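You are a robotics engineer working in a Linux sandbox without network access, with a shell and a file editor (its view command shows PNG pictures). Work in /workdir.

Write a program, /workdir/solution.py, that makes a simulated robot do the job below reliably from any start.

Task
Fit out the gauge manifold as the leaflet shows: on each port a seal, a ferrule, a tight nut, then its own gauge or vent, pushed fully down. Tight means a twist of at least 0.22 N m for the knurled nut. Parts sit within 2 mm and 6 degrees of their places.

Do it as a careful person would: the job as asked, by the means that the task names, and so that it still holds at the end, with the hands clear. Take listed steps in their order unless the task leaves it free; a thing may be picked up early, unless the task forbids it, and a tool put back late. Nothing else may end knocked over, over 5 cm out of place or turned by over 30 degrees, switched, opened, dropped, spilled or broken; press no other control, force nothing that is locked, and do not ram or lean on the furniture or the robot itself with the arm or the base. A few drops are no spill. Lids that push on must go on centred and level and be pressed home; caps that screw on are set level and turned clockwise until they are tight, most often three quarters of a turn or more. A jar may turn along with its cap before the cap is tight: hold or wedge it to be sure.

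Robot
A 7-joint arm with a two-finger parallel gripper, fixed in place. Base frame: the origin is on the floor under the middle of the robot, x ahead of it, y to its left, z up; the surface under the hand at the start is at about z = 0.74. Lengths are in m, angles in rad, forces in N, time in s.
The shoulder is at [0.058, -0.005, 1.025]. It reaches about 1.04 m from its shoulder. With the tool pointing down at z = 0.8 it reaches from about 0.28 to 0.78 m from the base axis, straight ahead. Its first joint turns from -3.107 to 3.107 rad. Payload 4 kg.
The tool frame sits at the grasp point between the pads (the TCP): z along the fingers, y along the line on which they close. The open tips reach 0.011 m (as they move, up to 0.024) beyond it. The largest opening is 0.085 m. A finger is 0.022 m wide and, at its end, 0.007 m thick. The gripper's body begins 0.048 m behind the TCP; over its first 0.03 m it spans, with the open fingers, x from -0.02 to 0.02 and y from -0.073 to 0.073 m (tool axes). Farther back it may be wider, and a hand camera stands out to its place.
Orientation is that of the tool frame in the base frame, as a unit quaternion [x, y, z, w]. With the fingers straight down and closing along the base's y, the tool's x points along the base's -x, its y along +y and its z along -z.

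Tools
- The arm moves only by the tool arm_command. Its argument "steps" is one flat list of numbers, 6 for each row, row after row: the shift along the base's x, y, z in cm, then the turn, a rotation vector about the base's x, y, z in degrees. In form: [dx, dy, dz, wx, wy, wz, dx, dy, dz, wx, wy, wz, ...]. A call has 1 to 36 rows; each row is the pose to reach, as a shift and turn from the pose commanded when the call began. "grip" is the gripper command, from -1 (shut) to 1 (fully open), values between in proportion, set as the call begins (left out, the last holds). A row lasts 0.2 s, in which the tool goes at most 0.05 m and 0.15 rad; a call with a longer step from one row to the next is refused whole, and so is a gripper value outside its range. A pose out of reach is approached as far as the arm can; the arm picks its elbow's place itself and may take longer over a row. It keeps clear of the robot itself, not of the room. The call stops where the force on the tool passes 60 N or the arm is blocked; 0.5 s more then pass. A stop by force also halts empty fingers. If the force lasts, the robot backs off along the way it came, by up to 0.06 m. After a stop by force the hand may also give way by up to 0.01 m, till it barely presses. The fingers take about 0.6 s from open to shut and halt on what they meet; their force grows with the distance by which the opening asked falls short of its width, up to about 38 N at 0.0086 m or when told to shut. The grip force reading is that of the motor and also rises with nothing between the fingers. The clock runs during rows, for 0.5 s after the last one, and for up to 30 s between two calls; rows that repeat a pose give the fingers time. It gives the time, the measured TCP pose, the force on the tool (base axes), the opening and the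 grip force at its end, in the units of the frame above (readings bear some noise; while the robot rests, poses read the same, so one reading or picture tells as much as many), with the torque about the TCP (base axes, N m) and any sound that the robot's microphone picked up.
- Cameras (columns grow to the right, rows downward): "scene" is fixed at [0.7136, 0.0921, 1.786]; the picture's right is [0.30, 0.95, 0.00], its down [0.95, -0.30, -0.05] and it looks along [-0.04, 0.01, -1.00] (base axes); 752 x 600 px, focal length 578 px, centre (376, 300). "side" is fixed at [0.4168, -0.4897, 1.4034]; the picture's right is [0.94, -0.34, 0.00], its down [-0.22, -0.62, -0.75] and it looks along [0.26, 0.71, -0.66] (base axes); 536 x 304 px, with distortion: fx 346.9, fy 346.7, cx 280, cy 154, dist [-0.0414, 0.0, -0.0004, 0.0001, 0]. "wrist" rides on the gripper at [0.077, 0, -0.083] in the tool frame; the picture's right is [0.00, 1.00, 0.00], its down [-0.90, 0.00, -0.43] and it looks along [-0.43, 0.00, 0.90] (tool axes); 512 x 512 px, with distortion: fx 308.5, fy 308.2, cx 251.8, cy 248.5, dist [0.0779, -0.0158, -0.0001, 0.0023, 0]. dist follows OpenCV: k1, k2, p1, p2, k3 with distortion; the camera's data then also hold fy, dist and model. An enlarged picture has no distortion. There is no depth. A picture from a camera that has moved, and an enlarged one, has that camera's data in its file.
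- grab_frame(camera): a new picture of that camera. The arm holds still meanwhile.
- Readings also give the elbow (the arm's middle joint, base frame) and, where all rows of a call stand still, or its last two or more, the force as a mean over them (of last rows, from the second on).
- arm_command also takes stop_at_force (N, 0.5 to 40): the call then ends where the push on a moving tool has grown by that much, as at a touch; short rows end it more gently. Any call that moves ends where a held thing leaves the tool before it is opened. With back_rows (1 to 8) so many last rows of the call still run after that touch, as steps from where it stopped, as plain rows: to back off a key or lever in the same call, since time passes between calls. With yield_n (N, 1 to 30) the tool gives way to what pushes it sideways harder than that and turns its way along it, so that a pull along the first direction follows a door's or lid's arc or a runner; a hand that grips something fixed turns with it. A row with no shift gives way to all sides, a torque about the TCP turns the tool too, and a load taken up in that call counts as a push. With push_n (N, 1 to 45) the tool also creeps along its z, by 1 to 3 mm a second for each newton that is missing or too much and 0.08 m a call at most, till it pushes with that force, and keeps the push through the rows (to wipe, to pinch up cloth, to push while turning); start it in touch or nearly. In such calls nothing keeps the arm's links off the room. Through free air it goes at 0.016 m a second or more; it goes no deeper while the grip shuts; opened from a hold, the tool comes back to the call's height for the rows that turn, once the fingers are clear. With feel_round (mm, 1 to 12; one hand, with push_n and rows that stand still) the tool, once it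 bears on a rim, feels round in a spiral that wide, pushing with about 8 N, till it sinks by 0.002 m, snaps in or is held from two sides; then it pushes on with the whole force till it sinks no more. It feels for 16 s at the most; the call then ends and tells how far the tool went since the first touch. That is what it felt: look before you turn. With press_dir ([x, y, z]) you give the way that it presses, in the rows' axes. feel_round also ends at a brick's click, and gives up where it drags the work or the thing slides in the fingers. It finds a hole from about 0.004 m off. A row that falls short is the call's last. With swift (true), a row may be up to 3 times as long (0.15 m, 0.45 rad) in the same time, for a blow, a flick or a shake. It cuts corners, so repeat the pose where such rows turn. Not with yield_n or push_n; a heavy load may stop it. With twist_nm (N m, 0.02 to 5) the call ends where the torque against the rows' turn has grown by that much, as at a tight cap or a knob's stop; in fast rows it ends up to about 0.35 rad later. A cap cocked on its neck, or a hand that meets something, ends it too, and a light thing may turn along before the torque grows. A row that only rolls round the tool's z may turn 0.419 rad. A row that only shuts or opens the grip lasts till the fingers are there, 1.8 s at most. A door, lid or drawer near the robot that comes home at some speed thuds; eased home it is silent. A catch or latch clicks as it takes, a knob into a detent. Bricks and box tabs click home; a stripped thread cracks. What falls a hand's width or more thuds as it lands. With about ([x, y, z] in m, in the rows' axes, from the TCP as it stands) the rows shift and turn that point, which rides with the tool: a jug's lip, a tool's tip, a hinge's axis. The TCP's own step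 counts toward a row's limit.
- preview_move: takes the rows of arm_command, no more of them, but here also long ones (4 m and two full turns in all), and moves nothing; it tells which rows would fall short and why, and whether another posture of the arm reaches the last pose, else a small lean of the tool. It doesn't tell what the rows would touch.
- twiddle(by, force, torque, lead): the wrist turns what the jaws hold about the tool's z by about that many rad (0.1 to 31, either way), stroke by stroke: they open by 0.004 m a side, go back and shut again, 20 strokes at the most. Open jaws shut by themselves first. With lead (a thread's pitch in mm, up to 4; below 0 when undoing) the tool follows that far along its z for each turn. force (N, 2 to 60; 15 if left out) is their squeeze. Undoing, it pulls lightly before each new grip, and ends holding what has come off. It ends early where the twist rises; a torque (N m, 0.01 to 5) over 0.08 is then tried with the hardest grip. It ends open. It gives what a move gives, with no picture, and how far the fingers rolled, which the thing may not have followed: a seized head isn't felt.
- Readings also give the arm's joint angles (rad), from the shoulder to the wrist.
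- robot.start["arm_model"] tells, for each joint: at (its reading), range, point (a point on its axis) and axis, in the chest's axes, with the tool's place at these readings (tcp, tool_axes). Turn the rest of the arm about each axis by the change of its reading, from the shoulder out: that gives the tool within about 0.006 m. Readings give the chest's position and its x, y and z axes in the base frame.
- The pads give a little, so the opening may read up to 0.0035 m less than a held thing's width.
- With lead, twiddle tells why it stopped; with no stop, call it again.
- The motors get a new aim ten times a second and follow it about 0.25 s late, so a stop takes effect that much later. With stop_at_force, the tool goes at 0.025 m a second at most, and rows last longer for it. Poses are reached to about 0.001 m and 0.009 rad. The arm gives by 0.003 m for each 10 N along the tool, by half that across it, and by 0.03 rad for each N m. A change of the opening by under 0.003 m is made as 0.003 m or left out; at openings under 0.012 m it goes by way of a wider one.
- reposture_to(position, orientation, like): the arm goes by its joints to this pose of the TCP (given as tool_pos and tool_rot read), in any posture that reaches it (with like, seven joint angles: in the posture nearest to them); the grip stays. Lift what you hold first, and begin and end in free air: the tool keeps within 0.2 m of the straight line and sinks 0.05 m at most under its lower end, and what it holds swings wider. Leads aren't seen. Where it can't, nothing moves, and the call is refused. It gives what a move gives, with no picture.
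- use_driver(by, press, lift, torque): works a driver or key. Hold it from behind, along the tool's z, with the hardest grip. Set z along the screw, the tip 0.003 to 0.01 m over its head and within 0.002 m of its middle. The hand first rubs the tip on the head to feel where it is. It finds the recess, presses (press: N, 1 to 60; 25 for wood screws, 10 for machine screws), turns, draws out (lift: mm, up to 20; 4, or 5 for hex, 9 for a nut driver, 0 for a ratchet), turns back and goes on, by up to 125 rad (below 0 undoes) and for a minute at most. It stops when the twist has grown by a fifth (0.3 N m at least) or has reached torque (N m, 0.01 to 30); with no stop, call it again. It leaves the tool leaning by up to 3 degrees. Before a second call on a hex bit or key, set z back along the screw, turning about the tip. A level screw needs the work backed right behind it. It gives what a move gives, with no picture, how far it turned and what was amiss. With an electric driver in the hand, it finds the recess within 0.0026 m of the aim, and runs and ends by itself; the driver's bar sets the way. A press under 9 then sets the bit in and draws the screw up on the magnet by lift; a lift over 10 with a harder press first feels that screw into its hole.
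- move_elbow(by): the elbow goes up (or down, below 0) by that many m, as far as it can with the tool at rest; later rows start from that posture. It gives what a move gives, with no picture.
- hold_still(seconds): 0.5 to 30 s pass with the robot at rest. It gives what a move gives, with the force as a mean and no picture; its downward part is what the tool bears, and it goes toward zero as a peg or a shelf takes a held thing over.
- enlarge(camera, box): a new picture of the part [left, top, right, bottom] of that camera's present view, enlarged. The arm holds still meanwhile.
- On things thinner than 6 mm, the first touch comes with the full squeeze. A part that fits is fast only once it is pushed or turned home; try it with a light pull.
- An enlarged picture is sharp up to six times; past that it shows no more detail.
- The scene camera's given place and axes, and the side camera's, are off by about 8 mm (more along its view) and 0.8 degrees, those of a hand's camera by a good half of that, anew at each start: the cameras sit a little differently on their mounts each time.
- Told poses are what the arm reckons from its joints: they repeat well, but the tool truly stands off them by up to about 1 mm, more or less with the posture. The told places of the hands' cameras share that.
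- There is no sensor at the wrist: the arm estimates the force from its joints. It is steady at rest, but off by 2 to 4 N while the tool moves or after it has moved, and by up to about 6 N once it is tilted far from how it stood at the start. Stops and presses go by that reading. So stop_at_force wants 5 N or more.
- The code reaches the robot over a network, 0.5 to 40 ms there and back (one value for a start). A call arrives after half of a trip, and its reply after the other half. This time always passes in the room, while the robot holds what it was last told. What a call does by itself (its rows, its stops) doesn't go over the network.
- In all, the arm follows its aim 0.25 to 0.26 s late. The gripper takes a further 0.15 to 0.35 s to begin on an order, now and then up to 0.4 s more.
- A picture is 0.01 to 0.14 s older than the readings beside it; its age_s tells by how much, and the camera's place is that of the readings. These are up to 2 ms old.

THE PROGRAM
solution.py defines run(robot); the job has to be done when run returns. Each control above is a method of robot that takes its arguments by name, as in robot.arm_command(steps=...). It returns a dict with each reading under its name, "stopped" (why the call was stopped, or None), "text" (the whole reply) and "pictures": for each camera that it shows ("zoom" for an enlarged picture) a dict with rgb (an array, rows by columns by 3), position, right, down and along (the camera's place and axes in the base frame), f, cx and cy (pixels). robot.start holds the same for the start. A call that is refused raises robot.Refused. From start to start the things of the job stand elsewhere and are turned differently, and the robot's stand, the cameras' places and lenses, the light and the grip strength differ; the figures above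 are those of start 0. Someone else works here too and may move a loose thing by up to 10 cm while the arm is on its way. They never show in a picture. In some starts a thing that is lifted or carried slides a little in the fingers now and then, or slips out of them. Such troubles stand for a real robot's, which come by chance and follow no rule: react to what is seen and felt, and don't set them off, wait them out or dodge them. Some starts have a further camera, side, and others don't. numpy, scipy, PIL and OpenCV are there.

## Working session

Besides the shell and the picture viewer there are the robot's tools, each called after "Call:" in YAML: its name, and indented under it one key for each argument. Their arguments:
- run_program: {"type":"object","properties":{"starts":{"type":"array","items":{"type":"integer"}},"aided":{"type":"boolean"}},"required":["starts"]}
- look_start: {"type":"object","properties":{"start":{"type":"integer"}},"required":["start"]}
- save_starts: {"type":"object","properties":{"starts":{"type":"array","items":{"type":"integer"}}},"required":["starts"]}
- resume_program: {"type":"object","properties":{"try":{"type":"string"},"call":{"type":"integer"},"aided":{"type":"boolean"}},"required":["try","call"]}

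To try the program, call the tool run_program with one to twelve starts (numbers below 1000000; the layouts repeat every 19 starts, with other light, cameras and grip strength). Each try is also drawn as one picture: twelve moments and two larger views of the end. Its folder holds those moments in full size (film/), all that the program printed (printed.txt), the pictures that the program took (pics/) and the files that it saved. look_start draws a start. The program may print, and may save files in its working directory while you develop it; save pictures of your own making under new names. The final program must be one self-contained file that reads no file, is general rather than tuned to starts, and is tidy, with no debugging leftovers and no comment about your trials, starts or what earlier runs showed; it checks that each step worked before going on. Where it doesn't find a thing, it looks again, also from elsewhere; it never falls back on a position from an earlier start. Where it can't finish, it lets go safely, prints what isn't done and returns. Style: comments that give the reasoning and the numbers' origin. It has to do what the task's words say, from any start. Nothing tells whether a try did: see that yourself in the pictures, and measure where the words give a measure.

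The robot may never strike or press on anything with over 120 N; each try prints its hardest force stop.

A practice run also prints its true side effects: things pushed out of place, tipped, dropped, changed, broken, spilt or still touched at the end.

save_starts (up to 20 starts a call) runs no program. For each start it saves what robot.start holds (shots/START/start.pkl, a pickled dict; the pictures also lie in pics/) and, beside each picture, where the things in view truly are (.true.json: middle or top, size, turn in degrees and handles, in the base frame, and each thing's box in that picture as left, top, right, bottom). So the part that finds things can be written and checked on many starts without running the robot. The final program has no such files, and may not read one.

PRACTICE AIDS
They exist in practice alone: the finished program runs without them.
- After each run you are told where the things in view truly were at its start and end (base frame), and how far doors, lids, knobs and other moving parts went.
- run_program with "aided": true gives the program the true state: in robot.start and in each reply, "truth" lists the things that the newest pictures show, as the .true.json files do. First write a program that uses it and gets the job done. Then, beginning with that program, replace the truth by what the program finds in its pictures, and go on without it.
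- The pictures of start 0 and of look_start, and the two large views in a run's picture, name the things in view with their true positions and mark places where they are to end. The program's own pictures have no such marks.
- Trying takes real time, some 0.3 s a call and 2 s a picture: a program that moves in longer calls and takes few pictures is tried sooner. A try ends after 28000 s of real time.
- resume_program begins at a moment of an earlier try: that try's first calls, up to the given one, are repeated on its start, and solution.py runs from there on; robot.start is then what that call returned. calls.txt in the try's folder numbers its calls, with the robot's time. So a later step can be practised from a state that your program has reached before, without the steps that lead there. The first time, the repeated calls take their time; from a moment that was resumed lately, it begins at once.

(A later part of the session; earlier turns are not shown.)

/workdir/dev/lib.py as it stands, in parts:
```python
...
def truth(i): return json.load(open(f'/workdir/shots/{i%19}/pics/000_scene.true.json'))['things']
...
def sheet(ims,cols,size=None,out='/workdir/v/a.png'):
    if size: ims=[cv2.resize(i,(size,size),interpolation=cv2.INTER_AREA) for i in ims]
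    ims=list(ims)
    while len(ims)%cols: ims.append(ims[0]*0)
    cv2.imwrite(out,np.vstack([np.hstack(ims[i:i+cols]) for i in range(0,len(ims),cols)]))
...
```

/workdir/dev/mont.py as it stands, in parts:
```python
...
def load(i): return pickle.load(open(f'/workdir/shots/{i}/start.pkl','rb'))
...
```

```bash
cd /workdir; cat dev/src/c_world.py dev/src/d_arm.py
```

```text
# ------------------------------------------------------------------------------------- bench

def block(pose, centre, half, top, rounding=0.0, owner=None):
    """An obstacle as seen from above: a rectangle with rounded corners, solid from `top` down.
    `centre` and `half` (mm) are in the frame `pose`; `top` (mm) is over its origin."""
    x, y, _ = pose(np.append(centre, 0) * MM)
    return (x, y, pose.yaw, half[0] * MM, half[1] * MM, rounding * MM, pose.p[2] + top * MM), owner


def box_corners(pose, low, high):
    return pose(lattice(*zip(low, high)) * MM)


def part_corners(shape, pose):
    return pose(np.vstack([circle(r + MM, z, 12) for r, z in shape.outline]))


class Bench:
    """What is known of the table: the furniture, the loose parts and what each port holds."""

    def __init__(self, manifold):
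        self.manifold = manifold
        self.ports = list(manifold(PORT_FEET))
        self.rack = self.board = self.leaflet = None
        self.things = []
        self.fitted = [[] for _ in PORT_FEET]

    @property
    def table(self):
        return self.manifold.p[2]

    def loose(self, shape):
        return [thing for thing in self.things if thing.shape is shape]

    def wanted(self, shape):
        """How many parts of this kind are not yet on the manifold."""
        return (len(self.ports) if shape in RINGS else 1) - sum(shape in f for f in self.fitted)

    def part_blocks(self, thing):
        """Gauges stand on thin stems and fall at a touch, so they get 3 mm more room."""
        shape, pose = thing.shape, thing.pose
        size, tall = shape.radius / MM, shape.height / MM
        if shape in RINGS:
            rise = (tall * abs(pose.axis[2]) / 2 + size * np.hypot(*pose.axis[:2]))
            return [block(Pose.level(thing.middle), (0, 0), (0, 0), rise, size, thing)]
        if thing.upright:
            shoulder = max(z for r, z in shape.outline if r > 0.012) / MM
            return [block(pose, (0, 0), (0, 0), shoulder + 3, size + 3, thing),
                    block(pose, (0, 0), (0, 0), tall + 3, 10, thing)]
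        along = Pose.level([*pose.p[:2], self.table], heading(pose.axis))
        return [block(along, (21, 0), (21, 10), size + 11, 1, thing),
                block(along, ((tall + 42) / 2, 0), ((tall - 42) / 2, size), 2 * size, 1, thing)]

    def blocks(self):
        """All obstacles, each with the loose thing or the port that it belongs to, if any."""
        m = self.manifold
        found = [block(m, (0, 0), (155, 22.5), 56), block(m, (-169, 0), (14, 22.5), 56)]
        for x in (-99, 99):   # the brackets, and their bolt heads
            found += [block(m, (x, 0), (16, 64), 6), block(m, (x, 0), (0, 53), 12, 6)]
        for i, (foot, fitted) in enumerate(zip(self.ports, self.fitted)):
            at = Pose.level(foot)
            found.append(block(at, (0, 0), (0, 0), *((35, 20.5) if NUT in fitted else (27, 17)), owner=i))
            found += [b for shape in fitted if shape in GAUGES
                      for b in ((row, i) for row, _ in self.part_blocks(Thing(shape, at)))]
        if self.rack:
            found.append(block(self.rack, (0, 0), (65, 65), 32, 2))
        if self.board:
            found.append(block(self.board, (0, 0), (55, 55), 3, 1))
            found += [block(self.board, (0, y), (46, 6), 15, owner=self.board) for y in (-30, 30)]
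        if self.leaflet:   # its slope as a flight of steps, with 12 mm to spare: it stands loose
            for y, z in np.linspace(0, 300, 16)[1:, None] * LEAFLET_SLOPE[1:]:
                found.append(block(self.leaflet, (0, y + 15), (215, 22), z + 5, 12))
        return found + [b for thing in self.things for b in self.part_blocks(thing)]

    def clearance(self, points, radii=0.0, ignore=()):
        """The least distance of spheres (..., n, 3) from the obstacles; below 0 they overlap."""
        rows = np.array([row for row, owner in self.blocks() if not any(owner is i for i in ignore)
                         and not (isinstance(owner, int) and owner in ignore)], np.float32)
        points = points.astype(np.float32)
        least = np.full(points.shape[:-2], np.inf)
        low, high = (f(points.reshape(-1, 3), 0) for f in (np.min, np.max))
        for x, y, yaw, half_x, half_y, rounding, top in rows:
            size = np.hypot(half_x, half_y) + rounding + np.max(radii) + 0.03
            if top < low[2] - np.max(radii) - 0.03 or np.any(np.maximum(low[:2] - (x, y), (x, y) - high[:2]) > size):
                continue
            dx, dy = points[..., 0] - x, points[..., 1] - y
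            u = np.abs(dx * np.cos(yaw) + dy * np.sin(yaw)) - half_x
            v = np.abs(dy * np.cos(yaw) - dx * np.sin(yaw)) - half_y
            side = np.hypot(np.maximum(u, 0), np.maximum(v, 0)) + np.minimum(np.maximum(u, v), 0) - rounding
            over = points[..., 2] - top
            distance = np.hypot(np.maximum(side, 0), np.maximum(over, 0)) + np.minimum(np.maximum(side, over), 0)
            least = np.minimum(least, (distance - radii).min(-1))
        return least

    def may_hold_part(self, point):
        """Within the arm's reach, off the manifold and this side of the leaflet."""
        x, y, _ = self.manifold.local(point)
        if not 0.25 < gap(point, 0) < 1.15 or (-0.19 < x < 0.16 and abs(y) < 0.028):
            return False
        if self.leaflet is None:
            return True
        x, y, _ = self.leaflet.local(point)
        return y < 0 or (abs(x) > 0.22 and y < 0.12)

    def cover_furniture(self, view):
        view.cover(box_corners(self.manifold, (-184, -23, 0), (156, 23, 57)))
        for foot, fitted in zip(self.ports, self.fitted):
            view.cover(box_corners(Pose.level(foot, self.manifold.yaw), (-19, -19, 0), (19, 19, 31)))
            for shape in set(fitted) & set(GAUGES):
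                view.cover(part_corners(shape, Pose.level(foot)))
        if self.rack:
            view.cover(box_corners(self.rack, (-65, -65, 0), (65, 65, 30)))
        if self.leaflet:
            face = self.leaflet(on_leaflet(frame_points(215, 152, 0, 10)))
            face = face[view.camera.local(face)[:, 2] > 0.02]
            if len(face):
                view.cover(face)

    def on_board(self, point):
        return self.board is not None and np.abs(self.board.local(point)[:2]).max() < 0.05

    def spot(self, view):
        """The loose parts in a picture, as (score, thing)."""
        found = []
        for shape in GAUGES:
            if self.wanted(shape):
                pose, score = find_gauge(view, shape, self.table, self.may_hold_part)
                if score > 0.42:
                    found.append((score, Thing(shape, pose)))
        self.cover_furniture(view)
        for _, thing in found:
            view.cover(part_corners(thing.shape, thing.pose))
        centre = view.on_plane(np.array(view.rgb.shape[1::-1]) / 2, self.table)
        reach = min(0.55, np.linalg.norm(centre - view.camera.p) * max(view.rgb.shape) / 2 / view.f * 1.2)
        # Nuts stand out best, and a ferrule's shadow can pass for a seal: hence order and limits.
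        for shape, least in ((NUT, 0.8), (FERRULE, 0.55), (SEAL, 0.8)):
            if not self.wanted(shape):
                continue
            rings = [ring for ring in find_rings(view, shape, self.table, centre, reach, least)
                     if not self.on_board(ring[1])]
            if shape is SEAL:   # dark rings abound in a room, so only those on the mat count
                rings = [ring for ring in rings if view.share(MAT, ring[1] + circle(0.02)).mean() > 0.4]
                if self.board:
                    rings += [ring for ring in find_rings(view, shape, self.table + RIDGE_TOP, self.board.p, 0.06, 0.6)
                              if self.on_board(ring[1])]
            found += [(score, Thing(shape, Pose.level(foot))) for score, foot in rings if self.may_hold_part(foot)
                      and all(gap(foot, other.middle) > 0.02 for _, other in found if other.shape in RINGS)]
        return found

    def update(self, view):
        """Takes in a picture. A part is struck off only where bare mat or board shows in its place."""
        found = self.spot(view)
        for thing in list(self.things):
            face = thing.pose(circle(0.85 * thing.shape.radius, thing.shape.grip_at, 16))
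            bare = view.share(WHITE if self.on_board(thing.middle) else MAT, face).mean() > 0.85
            if bare or any(new.shape is thing.shape and (new.shape in GAUGES or gap(new.middle, thing.middle) < 0.02)
                           for _, new in found):
                self.things.remove(thing)
        self.things = [thing for _, thing in sorted(found, key=lambda f: -f[0])] + self.things


# --------------------------------------------------------------------------------------- arm

# From the arm's model: the shoulder on the first joint's axis, the two links, and the hand.
SHOULDER = np.array([0.06, 0.0, 1.025])
UPPER_ARM, FOREARM, HAND = 0.421, 0.314, 0.31
STRETCH = 0.722                # shoulder to wrist; 0.735 would be a straight elbow
FULL_OPENING = 0.085
CAMERA = np.array([0.077, 0.0, -0.083])
CAMERA_AXIS = np.array([-0.43, 0.0, 0.903])
FINGERS_DOWN = np.diag([1.0, -1.0, -1.0])


def attitude(yaw, tilt=0.0, lean=0.0):
    """Tool axes. `yaw` is the heading of the camera's side, `tilt` swings the fingers from
    straight down towards that side, and `lean` swings them along the line on which they close."""
    return Rotation.from_euler("ZYX", [yaw, -tilt, lean]).as_matrix() @ FINGERS_DOWN


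def angles_of(R):
    return np.arctan2(R[1, 0], R[0, 0]), np.arcsin(np.clip(R[2, 0], -1, 1)), np.arctan2(-R[2, 1], -R[2, 2])


def bearing(point):
    return heading(point - SHOULDER)


def joints_for(pose):
    """Joint angles with the elbow straight over the line from shoulder to wrist, or None."""
    wrist = pose.p - HAND * pose.axis - SHOULDER
    length, out = np.linalg.norm(wrist), np.hypot(*wrist[:2])
    if not 0.28 < length <= STRETCH or out < 0.2:
        return None
    lift = np.arctan2(out, wrist[2]) - np.arccos((UPPER_ARM**2 + length**2 - FOREARM**2) / (2 * UPPER_ARM * length))
    bend = np.arccos((length**2 - UPPER_ARM**2 - FOREARM**2) / (2 * UPPER_ARM * FOREARM))
    M = (turn(UP * heading(wrist)) @ turn(NORTH * (lift + bend))).T @ pose.R
    side = 1 if M[0, 2] >= 0 else -1
    roll, pitch = np.arctan2(side * M[1, 2], side * M[0, 2]), side * np.arccos(np.clip(M[2, 2], -1, 1))
    spin = wrap(np.arctan2(side * M[2, 1], -side * M[2, 0]) - np.pi)
    if abs(pitch) > 1.95 or abs(spin) > 2.85:   # the joints end at 2.04 and 3.05
        return None
    return [heading(wrist), lift, 0.0, bend, -roll, pitch, -spin]


def tip_length(width):
    """How far the tips stand beyond the TCP. The fingers swing on 57.5 mm links, and a touch on
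    the table at a known opening gave the offset."""
    return np.sqrt(0.0575**2 - (width / 2 - 0.0055) ** 2) - 0.0337


def finger_points(width, side):
    """A finger's pad and its joints in the tool's frame, as two convex bodies."""
    y, tip = width / 2 / MM, tip_length(width) / MM
    across = np.linspace(-11, 11, 5)
    pad = np.vstack([lattice(across, [y, y + 7], [tip]), lattice(across, [y + 13], tip - np.arange(6, 37, 6)),
                     lattice([-11, 11], [y], tip - np.arange(6, 37, 6))])
    joints = np.vstack([lattice([-14, 0, 14], [y + out], [tip - back])
                        for out, back in ((2, 38), (12, 37), (22, 38), (32, 47), (32, 58), (2, 58))])
    return pad * [1, side, 1] * MM, joints * [1, side, 1] * MM


def hand_spheres(width):
    """The whole hand as spheres in the tool's frame, measured in pictures of it."""
    links = lattice([-20, 20], [-1, 1], [0])[:, None] * [[1, 0, 0]] + lattice([0, 0], [-1, 1], [0])[:, None] * \
        np.array([[0, y, 0] for y in (7, 21, 35, 50, 62, 72)]) + [[0, 0, z] for z in (-48, -48, -44, -48, -54, -62)]
    points = np.vstack([*finger_points(width, 1), *finger_points(width, -1), links.reshape(-1, 3) * MM])
    bulk = np.array([(0, 0, -z, 39) for z in range(112, 290, 25)]          # body and wrist
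                    + [(0, 0, -310, 56), (0, -52, -82, 22), (0, 52, -82, 22)]
                    + [(80, 0, -100, 25), (50, 0, -115, 17), (52, -24, -152, 31), (52, 24, -152, 31)]) * MM  # cameras
    return np.vstack([points, bulk[:, :3]]), np.append(np.zeros(len(points)), bulk[:, 3])


def between(a, b, share):
    """A pose on the way from a to b. The wrist swings round the shoulder, which keeps it within
    reach, and the camera never passes the side of the robot, where the last joint has its stop."""
    def coordinates(pose):
        wrist = pose.p - HAND * pose.axis - SHOULDER
        yaw, tilt, lean = angles_of(pose.R)
        return np.array([heading(wrist), np.hypot(*wrist[:2]), pose.p[2], wrap(yaw - heading(wrist)), tilt, lean])

    swing_angle, out, z, yaw, tilt, lean = (1 - share) * coordinates(a) + share * coordinates(b)
    R = attitude(swing_angle + yaw, tilt, lean)
    p = SHOULDER + out * np.array([np.cos(swing_angle), np.sin(swing_angle), 0]) + HAND * R[:, 2]
    return Pose(np.array([p[0], p[1], z]), R)


def straight(a, b, share):
    rotvec = Rotation.from_matrix(b.R @ a.R.T).as_rotvec()
    return Pose(a.p + share * (b.p - a.p), turn(share * rotvec) @ a.R)


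def rows_between(a, b, way, step=0.04):
    """Poses from a to b, at most `step` and 0.125 rad apart, with a gentle start and end."""
    shares = np.linspace(0, 1, 25)
    poses = [way(a, b, share) for share in shares]
    rows = np.cumsum([0] + [max(np.linalg.norm(q.p - p.p) / step, 1e-6,
                                Rotation.from_matrix(q.R @ p.R.T).magnitude() / 0.125)
                            for p, q in zip(poses, poses[1:])])
    count = int(np.ceil(rows[-1]))
    paces = np.ones(count) if count < 2 else np.array([0.4, *np.ones(count - 1), 0.6 if count > 2 else 0.7])
    return [way(a, b, share) for share in np.interp(np.cumsum(paces) / paces.sum() * rows[-1], rows, shares)]


class Arm:
    """The robot's calls in terms of poses; keeps the latest readings and the camera's correction."""

    def __init__(self, robot):
        self.robot = robot
        self.mount = np.zeros(6)
        self.gain = None
        self.note(robot.start)

    def note(self, reply):
        self.reply = reply
        self.pose = Pose(np.array(reply["tool_pos"]), Rotation.from_quat(reply["tool_rot"]).as_matrix())
        self.width = reply["width"]
        return reply["stopped"]

    def steps(self, poses):
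        return [float(x) for pose in poses for x in
                (*(pose.p - self.pose.p) * 100,
                 *Rotation.from_matrix(pose.R @ self.pose.R.T).as_rotvec(degrees=True))]

    def follow(self, poses, **options):
        """Runs through the poses and rests at the last; gives the reason if it was stopped."""
        poses = poses + poses[-1:]
        for first in range(0, len(poses), 36):
            stopped = self.note(self.robot.arm_command(steps=self.steps(poses[first:first + 36]), **options))
            if stopped:
                return stopped

    def move(self, goal, step=0.04, **options):
        return self.follow(rows_between(self.pose, goal, straight, step), **options)

    def can_follow(self, poses):
        reply = self.robot.preview_move(steps=self.steps(poses))
        return "would fall short" not in reply["text"], reply

    @staticmethod
    def grip_value(width):
        return float(np.clip(2 * width / FULL_OPENING - 1, -1, 1))

    def grip(self, width):
        """Drives the fingers to this opening; gives the opening that they reach."""
        self.note(self.robot.arm_command(steps=[0] * 6, grip=self.grip_value(width)))
        return self.width

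    def reposture(self, pose):
        self.note(self.robot.reposture_to(position=pose.p.tolist(), like=[float(q) for q in joints_for(pose)],
                                          orientation=Rotation.from_matrix(pose.R).as_quat().tolist()))

    def look(self, at=None, half=None):
        """The hand camera's whole view, or the square of that half-width about a point."""
        u, v, size = 256, 256, 256
        if at is not None:
            seen = self.pose.local(at) - CAMERA
            depth = max(seen @ CAMERA_AXIS, 0.03)
            size = np.clip(308.5 * half / depth, 43, 256)   # sharp up to six times
            u = np.clip(252 + 308.5 * seen[1] / depth, size, 512 - size)
            v = np.clip(248 + 308.5 * (seen @ np.cross(CAMERA_AXIS, NORTH)) / depth, size, 512 - size)
        left, top = int(u - size), int(v - size)
        reply = self.robot.enlarge(camera="wrist", box=[left, top, left + int(2 * size), top + int(2 * size)])
        view = View(reply["pictures"]["zoom"], self.mount, None if at is None else self.gain)
        self.gain = view.gain
        for side in (-1, 1):
            for body in finger_points(self.width + 2 * MM, side):
                view.cover(self.pose(body))
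        return view


def camera_pose(target, distance, yaw, tilt):
    """The tool's pose that has `target` in the middle of the hand camera's picture."""
    R = attitude(yaw, tilt)
    return Pose(target - R @ (CAMERA + distance * CAMERA_AXIS), R)
```

```bash
cd /workdir; cat dev/src/rec.py dev/src/x1.py dev/lib.py dev/t3.py dev/t4.py
```

```text
# ---- development only: record every call
import pickle as _pk, time as _tm, traceback as _tb
class _Rec:
    def __init__(s, robot):
        s._r = robot; s.start = robot.start; s.Refused = robot.Refused; s.n = 0; s.t0=_tm.time()
        s.f = open('rec.pkl', 'wb'); s._put('start', {}, robot.start)
    def _put(s, name, kw, o):
        o = dict(o)
        if o.get('pictures'):
            o['pictures'] = {k: dict(p, rgb=cv2.imencode('.png', np.ascontiguousarray(p['rgb']))[1]) for k, p in o['pictures'].items()}
        _pk.dump((name, kw, o), s.f); s.f.flush()
    def __getattr__(s, name):
        fn = getattr(s._r, name)
        def call(**kw):
            s.n += 1
            try: o = fn(**kw)
            except s.Refused as e:
                s._put(name, kw, {'refused': str(e)}); raise
            s._put(name, kw, o); return o
        return call
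_run = run
def run(robot):
    global REC
    REC = _Rec(robot)
    np.set_printoptions(precision=4, suppress=True, linewidth=200)
    _run(REC)
    print('calls', REC.n, 'wall %.0f' % (_tm.time() - REC.t0))
def run(robot):
    a=Arm(robot)
    m=find_manifold(View(robot.start['pictures']['scene']),0.74)
    az=bearing(m.p) if m else 0
    home=Pose(SHOULDER*[1,1,0]+[0.45*np.cos(az),0.45*np.sin(az),1.1],attitude(az,25*DEG))
    a.reposture(home); print('home',np.array(joints_for(home)),a.reply['joint angles'],a.reply['stopped'])
    def go(p):
        s=a.follow(rows_between(a.pose,p,between)); print('go',np.array(joints_for(p) or 0).round(2),np.array(a.reply['joint angles']).round(2),(a.pose.p-p.p)*1000,s or '')
    go(camera_pose(m.p,0.5,az,32*DEG)); v=a.look(); m=find_manifold(v,0.74) or m
    for x in (-0.25,0.3):
        t=m([x,0,0]); go(camera_pose(t,0.46,bearing(t),36*DEG)); a.look()
    P=m(PORT_FEET)+UP*0.02
    for i,d,yaw,tilt in ((2,0.33,0,25),(2,0.2,0,25),(2,0.2,90,20),(1,0.2,-90,20),(1,0.21,-30,0),(0,0.2,30,45)):
        t=(P[i]+P[i+1])/2; go(camera_pose(t,d,bearing(t)+yaw*DEG,tilt*DEG))
        for k in (i,i+1): a.look(P[k],0.034)
    print(robot.preview_move(steps=[0,0,5,0,0,0])); print(robot.preview_move(steps=[0,0,5,0,0,0,40,0,5,0,0,0]))
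import sys,json,time,pickle,glob,os
def src(*names): return ''.join(open('/workdir/dev/src/%s.py'%n).read() for n in names)
import numpy as np, cv2
np.set_printoptions(precision=3,suppress=True,linewidth=200)
def recs(d):
    out=[]; f=open(f'/workdir/runs/{d}/rec.pkl','rb')
    while True:
        try: n,kw,o=pickle.load(f)
        except EOFError: break
        for p in (o.get('pictures') or {}).values(): p['rgb']=cv2.imdecode(p['rgb'],1)
        out.append((n,kw,o))
    return out
def truth(i): return json.load(open(f'/workdir/shots/{i%19}/pics/000_scene.true.json'))['things']
def dots(im,v,P,col=(0,0,255),r=1):
    for u in v.pixels(P): cv2.circle(im,(int(round(u[0])),int(round(u[1]))),r,col,-1) if r else cv2.rectangle(im,(int(round(u[0])),int(round(u[1]))),(int(round(u[0])),int(round(u[1]))),col)
def bgr(v): return v.rgb[:,:,::-1].copy()
def sheet(ims,cols,size=None,out='/workdir/v/a.png'):
    if size: ims=[cv2.resize(i,(size,size),interpolation=cv2.INTER_AREA) for i in ims]
    ims=list(ims)
    while len(ims)%cols: ims.append(ims[0]*0)
    cv2.imwrite(out,np.vstack([np.hstack(ims[i:i+cols]) for i in range(0,len(ims),cols)]))
PAL=np.array([(142,130,68),(255,255,255),(0,0,0),(0,220,255),(0,0,255),(255,0,0),(0,200,0),(255,0,255),(90,90,90)],np.uint8)
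import sys; sys.path.insert(0,'dev')
from lib import *
exec(src('a_head','b_vision','c_world','d_arm'))
PORT=Shape("port", [(16.9, 12, WHITE), (16.9, 19.2, WHITE), (16.1, 20, WHITE), (14.9, 20, WHITE),
                      (14.2, 19.3, WHITE), (14.2, 13, WHITE), (10, 13, WHITE), (10, 0, WHITE),(15,0,WHITE),(15,9,WHITE)],
             creases=[(16.1, 20), (14.9, 20), (14.2,19.3),(10.5, 13)])
ims=[]; CAL={}; PR=[]
for d in sys.argv[1:]:
    R=recs(d); pics=[o['pictures']['zoom'] for n,k,o in R if n=='enlarge']
    m=find_manifold(View(pics[0]),0.74); x=np.r_[np.zeros(6),m.p,m.yaw]
    t0=time.time()
    for it,(step,n,nd) in enumerate([(.6*MM,28,2),(.3*MM,4,0)]):
        obs=[]; feet=Pose.level(x[6:9],x[9])(PORT_FEET)
        for pic,k in zip(pics[3:],[2,3,2,3,2,3,1,2,1,2,0,1]):
            v=View(pic,x[:6],gain=np.ones(3)); ray=unit(feet[k]+UP*.02-v.camera.p); a=unit(np.cross(ray,v.camera.R[:,0])); b=np.cross(ray,a)
            p,s=fit_shape(v,PORT,Pose.level(feet[k]),[slide(a,step,n),slide(b,step,n)]+([slide(ray,6*MM,nd)] if nd else []))
            obs.append((k,v,v.camera.local(p.p+UP*0.02),np.array([a,b,ray]),s))
        def res(x):
            M=Pose(x[:3],turn(x[3:6])); P=Pose.level(x[6:9],x[9])(PORT_FEET)+UP*.02
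            return np.array([B@((v.told*M)(q)-P[k]) for k,v,q,B,s in obs])
        sol=least_squares(lambda x:np.r_[(res(x)[:,:2]/.0002).ravel(),x[:3]/.005,x[3:6]/.008],x,x_scale=1e-3,loss='soft_l1'); x=sol.x
        print(d,'%.1fs'%(time.time()-t0),(x*1000).round(2))
    print(np.c_[res(x)[:,:2]*1000,[o[4] for o in obs]].T.round(2), np.sqrt(np.diag(np.linalg.inv(sol.jac.T@sol.jac)))*1000)
    CAL[d]=x; feet=Pose.level(x[6:9],x[9])(PORT_FEET)
    rs=np.arange(9,18,0.1)
    for k,v,q,B,s in obs[2:]:
        c=v.camera(q); g=v.rgb.astype(np.float32).mean(2)
        PR.append([np.abs(np.gradient(np.array([v.sample(g,c+circle(r*MM,z*MM,180)) for r in rs]),axis=0)).mean(1) for z in (0,-0.7,-6.5,-7,-7.5)])
PR=np.mean(PR,0)
for p,z in zip(PR,(0,-0.7,-6.5,-7,-7.5)): print(z,[(round(rs[i],1),round(float(p[i]),1)) for i in range(1,len(rs)-1) if p[i]>max(p[i-1],p[i+1],1.5)])
pickle.dump(CAL,open('dev/cal.pkl','wb'))
import sys; sys.path.insert(0,'dev')
from lib import *
exec(src('a_head','b_vision','c_world','d_arm'))
NAME={'rubber seal':SEAL,'brass ferrule':FERRULE,'knurled nut':NUT,**{g.name:g for g in GAUGES}}
CAL=pickle.load(open('dev/cal.pkl','rb')); ims=[]
for d in sys.argv[1:]:
    R=recs(d); x=CAL[d]; m=Pose.level(x[6:9],x[9]); b=Bench(m); V=[]
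    for n,k,o in R:
        if 'tool_pos' in o: tool=Pose(np.array(o['tool_pos']),Rotation.from_quat(o['tool_rot']).as_matrix()); w=o['width']
        if n=='enlarge' and len(V)<3:
            v=View(o['pictures']['zoom'],x[:6]); V.append(v)
            for side in (-1,1):
                for body in finger_points(w+2*MM,side): v.cover(tool(body))
    b.rack,rs=find_square(V,RACK_LOOK,m*Pose.level([0.3,0,0])); b.board,bs=find_square(V,BOARD_LOOK,m*Pose.level([-0.28,0,0]))
    b.leaflet,ls=find_leaflet(V,m*Pose.level([0,-0.22,0],np.pi)); print(d,rs,bs,ls,b.board.p,b.board.yaw/DEG)
    T=[t for t in truth(int(d.split('start')[1])) if t['name'] in NAME]
    for v in V:
        t0=time.time(); F=b.spot(v); msg=[]; im=bgr(v); im[v.unseen>0]//=2
        for sc,th in F:
            dd,k=min([(gap(np.array(t['centre']),th.middle),k) for k,t in enumerate(T) if NAME[t['name']] is th.shape])
            msg.append('%s%s %.2f/%.1f'%(th.shape.name[:7],'' if (T[k]['tilt']<20)==th.upright else ' POSE!',sc,dd*1000)); dots(im,v,th.pose(th.shape.edges(th.pose.local(v.camera.p))[0]),r=0)
        print('  %.1fs'%(time.time()-t0),', '.join(msg)); ims.append(im)
sheet(ims[:9],3)
```

View /workdir/start0/pics/000_scene.png

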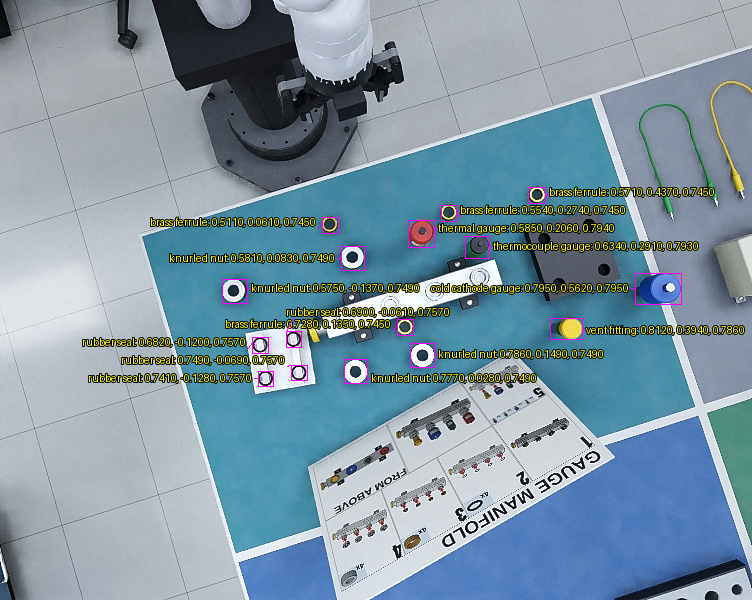

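```bash
cd /workdir; python3 dev/t4.py 016_start1 016_start2 016_start3; cat shots/0/pics/000_scene.true.json | python3 -c "
import json,sys
d=json.load(sys.stdin)
for t in d['things']: print(t)
" | cut -c1-260; ls runs | tail -30
```

```text
016_start1 0.7565852 0.77958304 0.8524978 [ 0.639 -0.082  0.74 ] 55.511356497095086
  1.0s vent fi 0.92/1.7, cold ca 0.76/1.9, thermoc 0.61/2.3, thermal 0.79/2.0, nut 1.50/1.7, nut 1.50/1.3, nut 1.07/1.4, ferrule 1.29/2.0, ferrule 1.06/3.2, ferrule 1.06/1.7, ferrule 0.70/0.8, seal 1.36/1.4, seal 1.33/2.1, seal 1.33/1.3
  0.6s vent fi 0.54/388.1, thermal 0.75/1.8, nut 1.50/1.2, nut 1.50/1.0, nut 1.33/4.1, ferrule 1.34/2.8, ferrule 1.26/1.3, ferrule 1.16/1.7, seal 1.31/0.8, seal 1.30/1.0, seal 1.29/1.2, seal 1.26/1.5
  1.1s vent fi 0.96/2.0, cold ca 0.89/2.0, thermoc 0.84/2.9, thermal 0.86/3.1, nut 1.50/1.2, nut 1.50/0.7, ferrule 1.32/1.6
016_start2 0.78853947 0.8217718 0.8690098 [ 0.678 -0.096  0.74 ] 82.1904386886431
  0.9s vent fi 0.85/2.0, cold ca POSE! 0.65/43.9, thermoc 0.79/1.7, nut 1.50/0.9, nut 1.50/1.2, nut 1.50/1.9, ferrule 1.27/1.0, ferrule 1.27/0.6, ferrule 1.26/1.7, seal 1.40/0.6, seal 1.39/1.1, seal 1.38/1.1, seal 1.34/1.3
  0.3s nut 1.50/0.6, nut 1.50/0.8, nut 1.24/2.3, nut 0.84/1.8, ferrule 1.18/1.4, seal 1.35/0.6, seal 1.30/1.1, seal 1.30/1.1, seal 1.29/1.0
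  1.2s vent fi 0.63/684.9, cold ca 0.88/1.4, thermoc 0.85/2.0, thermal 0.65/0.9, ferrule 1.33/1.5, ferrule 0.79/1.2, ferrule 0.56/1.4
016_start3 0.747569 0.75229096 0.849916 [ 0.341 -0.529  0.74 ] 65.33910930258689
  0.6s vent fi 0.92/2.0, cold ca 0.90/3.5, thermoc 0.80/1.1, nut 1.50/0.7, nut 1.50/1.0, nut 1.50/2.9, nut 1.12/3.4, ferrule 1.04/2.6, ferrule 0.90/1.7, seal 1.35/1.7, seal 1.33/2.0, seal 1.06/1.6, seal 0.78/3.3
  0.7s vent fi 0.52/2.5, nut 1.50/1.5, nut 1.50/1.8, ferrule 1.21/2.5, seal 1.30/1.9, seal 1.29/1.6, seal 1.27/1.7, seal 1.18/2.9
  1.1s vent fi 0.93/1.9, cold ca 0.89/1.8, thermoc 0.81/0.8, thermal 0.82/1.2, nut 1.10/2.1, ferrule 1.34/1.1, ferrule 0.81/1.0, ferrule 0.78/1.1
{'name': 'rubber seal', 'centre': [0.741, -0.128, 0.757], 'size': [0.028, 0.028, 0.004], 'yaw': -98.0, 'tilt': 0, 'foot_top_z': [0.755, 0.759], 'box': [258, 371, 273, 386]}
{'name': 'brass ferrule', 'centre': [0.728, 0.135, 0.745], 'size': [0.028, 0.028, 0.01], 'yaw': 113.0, 'tilt': 0, 'foot_top_z': [0.74, 0.75], 'box': [397, 319, 413, 335]}
{'name': 'thermal gauge', 'centre': [0.585, 0.206, 0.794], 'size': [0.04, 0.04, 0.108], 'yaw': 79.0, 'tilt': 0, 'foot_top_z': [0.74, 0.848], 'box': [408, 220, 434, 247]}
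{'name': 'rubber seal', 'centre': [0.749, -0.069, 0.757], 'size': [0.028, 0.028, 0.004], 'yaw': -98.0, 'tilt': 0, 'foot_top_z': [0.755, 0.759], 'box': [291, 365, 307, 380]}
{'name': 'brass ferrule', 'centre': [0.511, 0.061, 0.745], 'size': [0.028, 0.028, 0.01], 'yaw': -15.0, 'tilt': 0, 'foot_top_z': [0.74, 0.75], 'box': [322, 217, 338, 233]}
{'name': 'thermocouple gauge', 'centre': [0.634, 0.291, 0.793], 'size': [0.032, 0.032, 0.105], 'yaw': 178.0, 'tilt': 0, 'foot_top_z': [0.74, 0.845], 'box': [465, 236, 489, 258]}
{'name': 'rubber seal', 'centre': [0.682, -0.12, 0.757], 'size': [0.028, 0.028, 0.004], 'yaw': -98.0, 'tilt': 0, 'foot_top_z': [0.755, 0.759], 'box': [252, 337, 268, 353]}
{'name': 'brass ferrule', 'centre': [0.571, 0.437, 0.745], 'size': [0.028, 0.028, 0.01], 'yaw': 134.0, 'tilt': 0, 'foot_top_z': [0.74, 0.75], 'box': [528, 187, 545, 203]}
{'name': 'cold cathode gauge', 'centre': [0.795, 0.562, 0.795], 'size': [0.05, 0.05, 0.11], 'yaw': -150.0, 'tilt': 0, 'foot_top_z': [0.74, 0.85], 'box': [635, 273, 681, 304]}
{'name': 'rubber seal', 'centre': [0.69, -0.061, 0.757], 'size': [0.028, 0.028, 0.004], 'yaw': -98.0, 'tilt': 0, 'foot_top_z': [0.755, 0.759], 'box': [286, 331, 301, 347]}
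{'name': 'brass ferrule', 'centre': [0.554, 0.274, 0.745], 'size': [0.028, 0.028, 0.01], 'yaw': 85.0, 'tilt': 0, 'foot_top_z': [0.74, 0.75], 'box': [441, 205, 456, 221]}
{'name': 'vent fitting', 'centre': [0.812, 0.394, 0.786], 'size': [0.034, 0.034, 0.092], 'yaw': 4.0, 'tilt': 0, 'foot_top_z': [0.74, 0.832], 'box': [550, 318, 582, 339]}
{'name': 'knurled nut', 'centre': [0.581, 0.083, 0.749], 'size': [0.041, 0.041, 0.018], 'yaw': 25.0, 'tilt': 0, 'foot_top_z': [0.74, 0.758], 'box': [341, 246, 364, 270]}
{'name': 'knurled nut', 'centre': [0.777, 0.028, 0.749], 'size': [0.041, 0.041, 0.018], 'yaw': -146.0, 'tilt': 0, 'foot_top_z': [0.74, 0.758], 'box': [344, 359, 367, 383]}
{'name': 'knurled nut', 'centre': [0.786, 0.149, 0.749], 'size': [0.041, 0.041, 0.018], 'yaw': -101.0, 'tilt': 0, 'foot_top_z': [0.74, 0.758], 'box': [410, 343, 434, 367]}
{'name': 'knurled nut', 'centre': [0.575, -0.137, 0.749], 'size': [0.041, 0.041, 0.018], 'yaw': -13.0, 'tilt': 0, 'foot_top_z': [0.74, 0.758], 'box': [222, 279, 247, 303]}
002_start0
003_start0
004_start0
005_start0
006_start0
007_start0
008_start0
009_start0
010_start0
011_start0
012_start0
013_start0
016_start1
016_start2
016_start3
016_start9
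```

```bash
cd /workdir; ls runs/008_start0/pics | grep png | head -40 | tr '\n' ' '; python3 - <<'E'
import sys; sys.path.insert(0,'dev')
from lib import *
for i in range(19):
    T=truth(i); names={t['name'] for t in T}
    if i==0: print(names)
    S=np.array([t['centre'] for t in T if t['name']=='rubber seal']); ys=[t['yaw'] for t in T if t['name']=='rubber seal']
    print(i,[(t['name'],t['yaw']) for t in T if t['name'] not in('rubber seal','brass ferrule','knurled nut') and 'gauge' not in t['name'][-5:] and 'vent' not in t['name']],ys)
E
```

```text
000_scene.png 000_side.png 000_wrist.png 010_zoom.png 012_zoom.png 015_zoom.png 018_zoom.png 020_zoom.png 023_zoom.png 029_zoom.png 032_zoom.png 034_zoom.png 036_zoom.png 040_zoom.png 043_zoom.png 049_zoom.png 051_zoom.png 053_zoom.png 056_zoom.png 059_zoom.png 062_zoom.png 065_zoom.png {'cold cathode gauge', 'thermocouple gauge', 'knurled nut', 'thermal gauge', 'vent fitting', 'rubber seal', 'brass ferrule'}
0 [] [-98.0, -98.0, -98.0, -98.0]
1 [] [-124.0, -124.0, -124.0, -124.0]
2 [] [-98.0, -98.0, -98.0, -98.0]
3 [] [-114.0, -114.0, -114.0, -114.0]
4 [] [-79.0, -79.0, -79.0, -79.0]
5 [] [-67.0, -67.0, -67.0, -67.0]
6 [] [-88.0, -88.0, -88.0, -88.0]
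7 [] [-114.0, -114.0, -114.0, -114.0]
8 [] [-164.0, -164.0, -164.0, -164.0]
9 [] [-77.0, -77.0, -77.0, -77.0]
10 [] [-77.0, -77.0, -77.0, -77.0]
11 [] [-93.0, -93.0, -93.0, -93.0]
12 [] [-74.0, -74.0, -74.0, -74.0]
13 [] [-113.0, -113.0, -113.0, -113.0]
14 [] [-93.0, -93.0, -93.0, -93.0]
15 [] [-99.0, -99.0, -99.0, -99.0]
16 [] [-58.0, -58.0, -58.0, -58.0]
17 [] [-76.0, -76.0, -76.0, -76.0]
18 [] [-102.0, -102.0, -102.0, -102.0]
```

```bash
cd /workdir; python3 - <<'E'
import sys; sys.path.insert(0,'dev')
from lib import *
fs=sorted(glob.glob('runs/008_start0/pics/*zoom*.png')); print(len(fs))
ims=[cv2.imread(f) for f in fs][-16:]
sheet(ims,4,300)
E
```

```text
19
```

View /workdir/v/a.png

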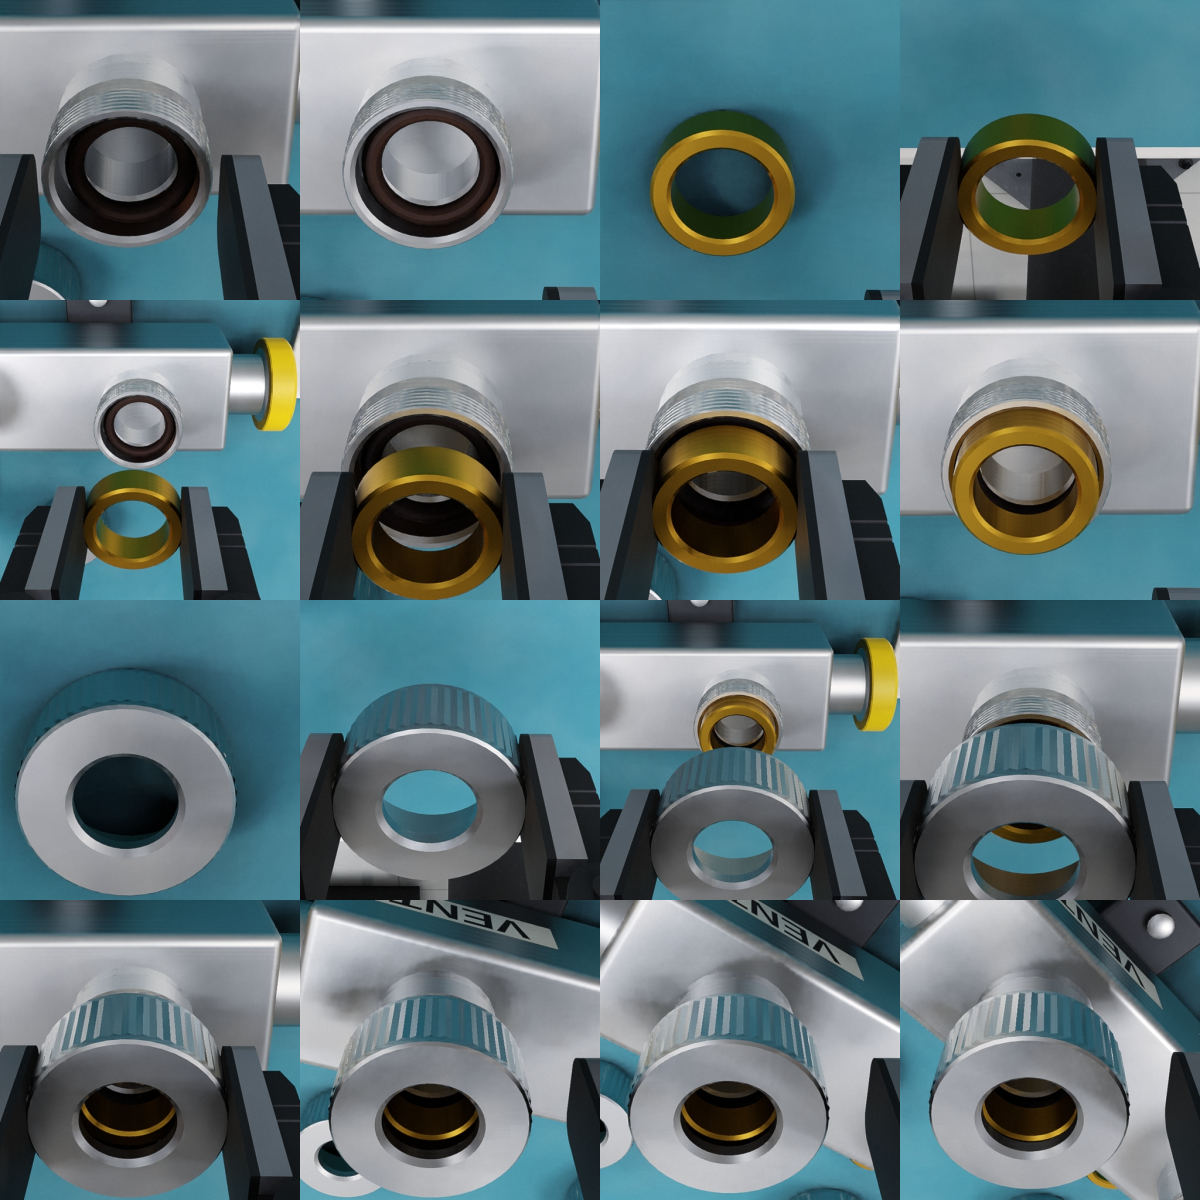

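```bash
cd /workdir; python3 - <<'E'
import sys; sys.path.insert(0,'dev')
from lib import *
fs=sorted(glob.glob('runs/008_start0/pics/*zoom*.png'))[:3]+sorted(glob.glob('runs/007_start0/pics/*zoom*.png'))[-3:]
ims=[cv2.imread(f) for f in fs]
sheet(ims,3,360)
E
```

```text
(no output)
```

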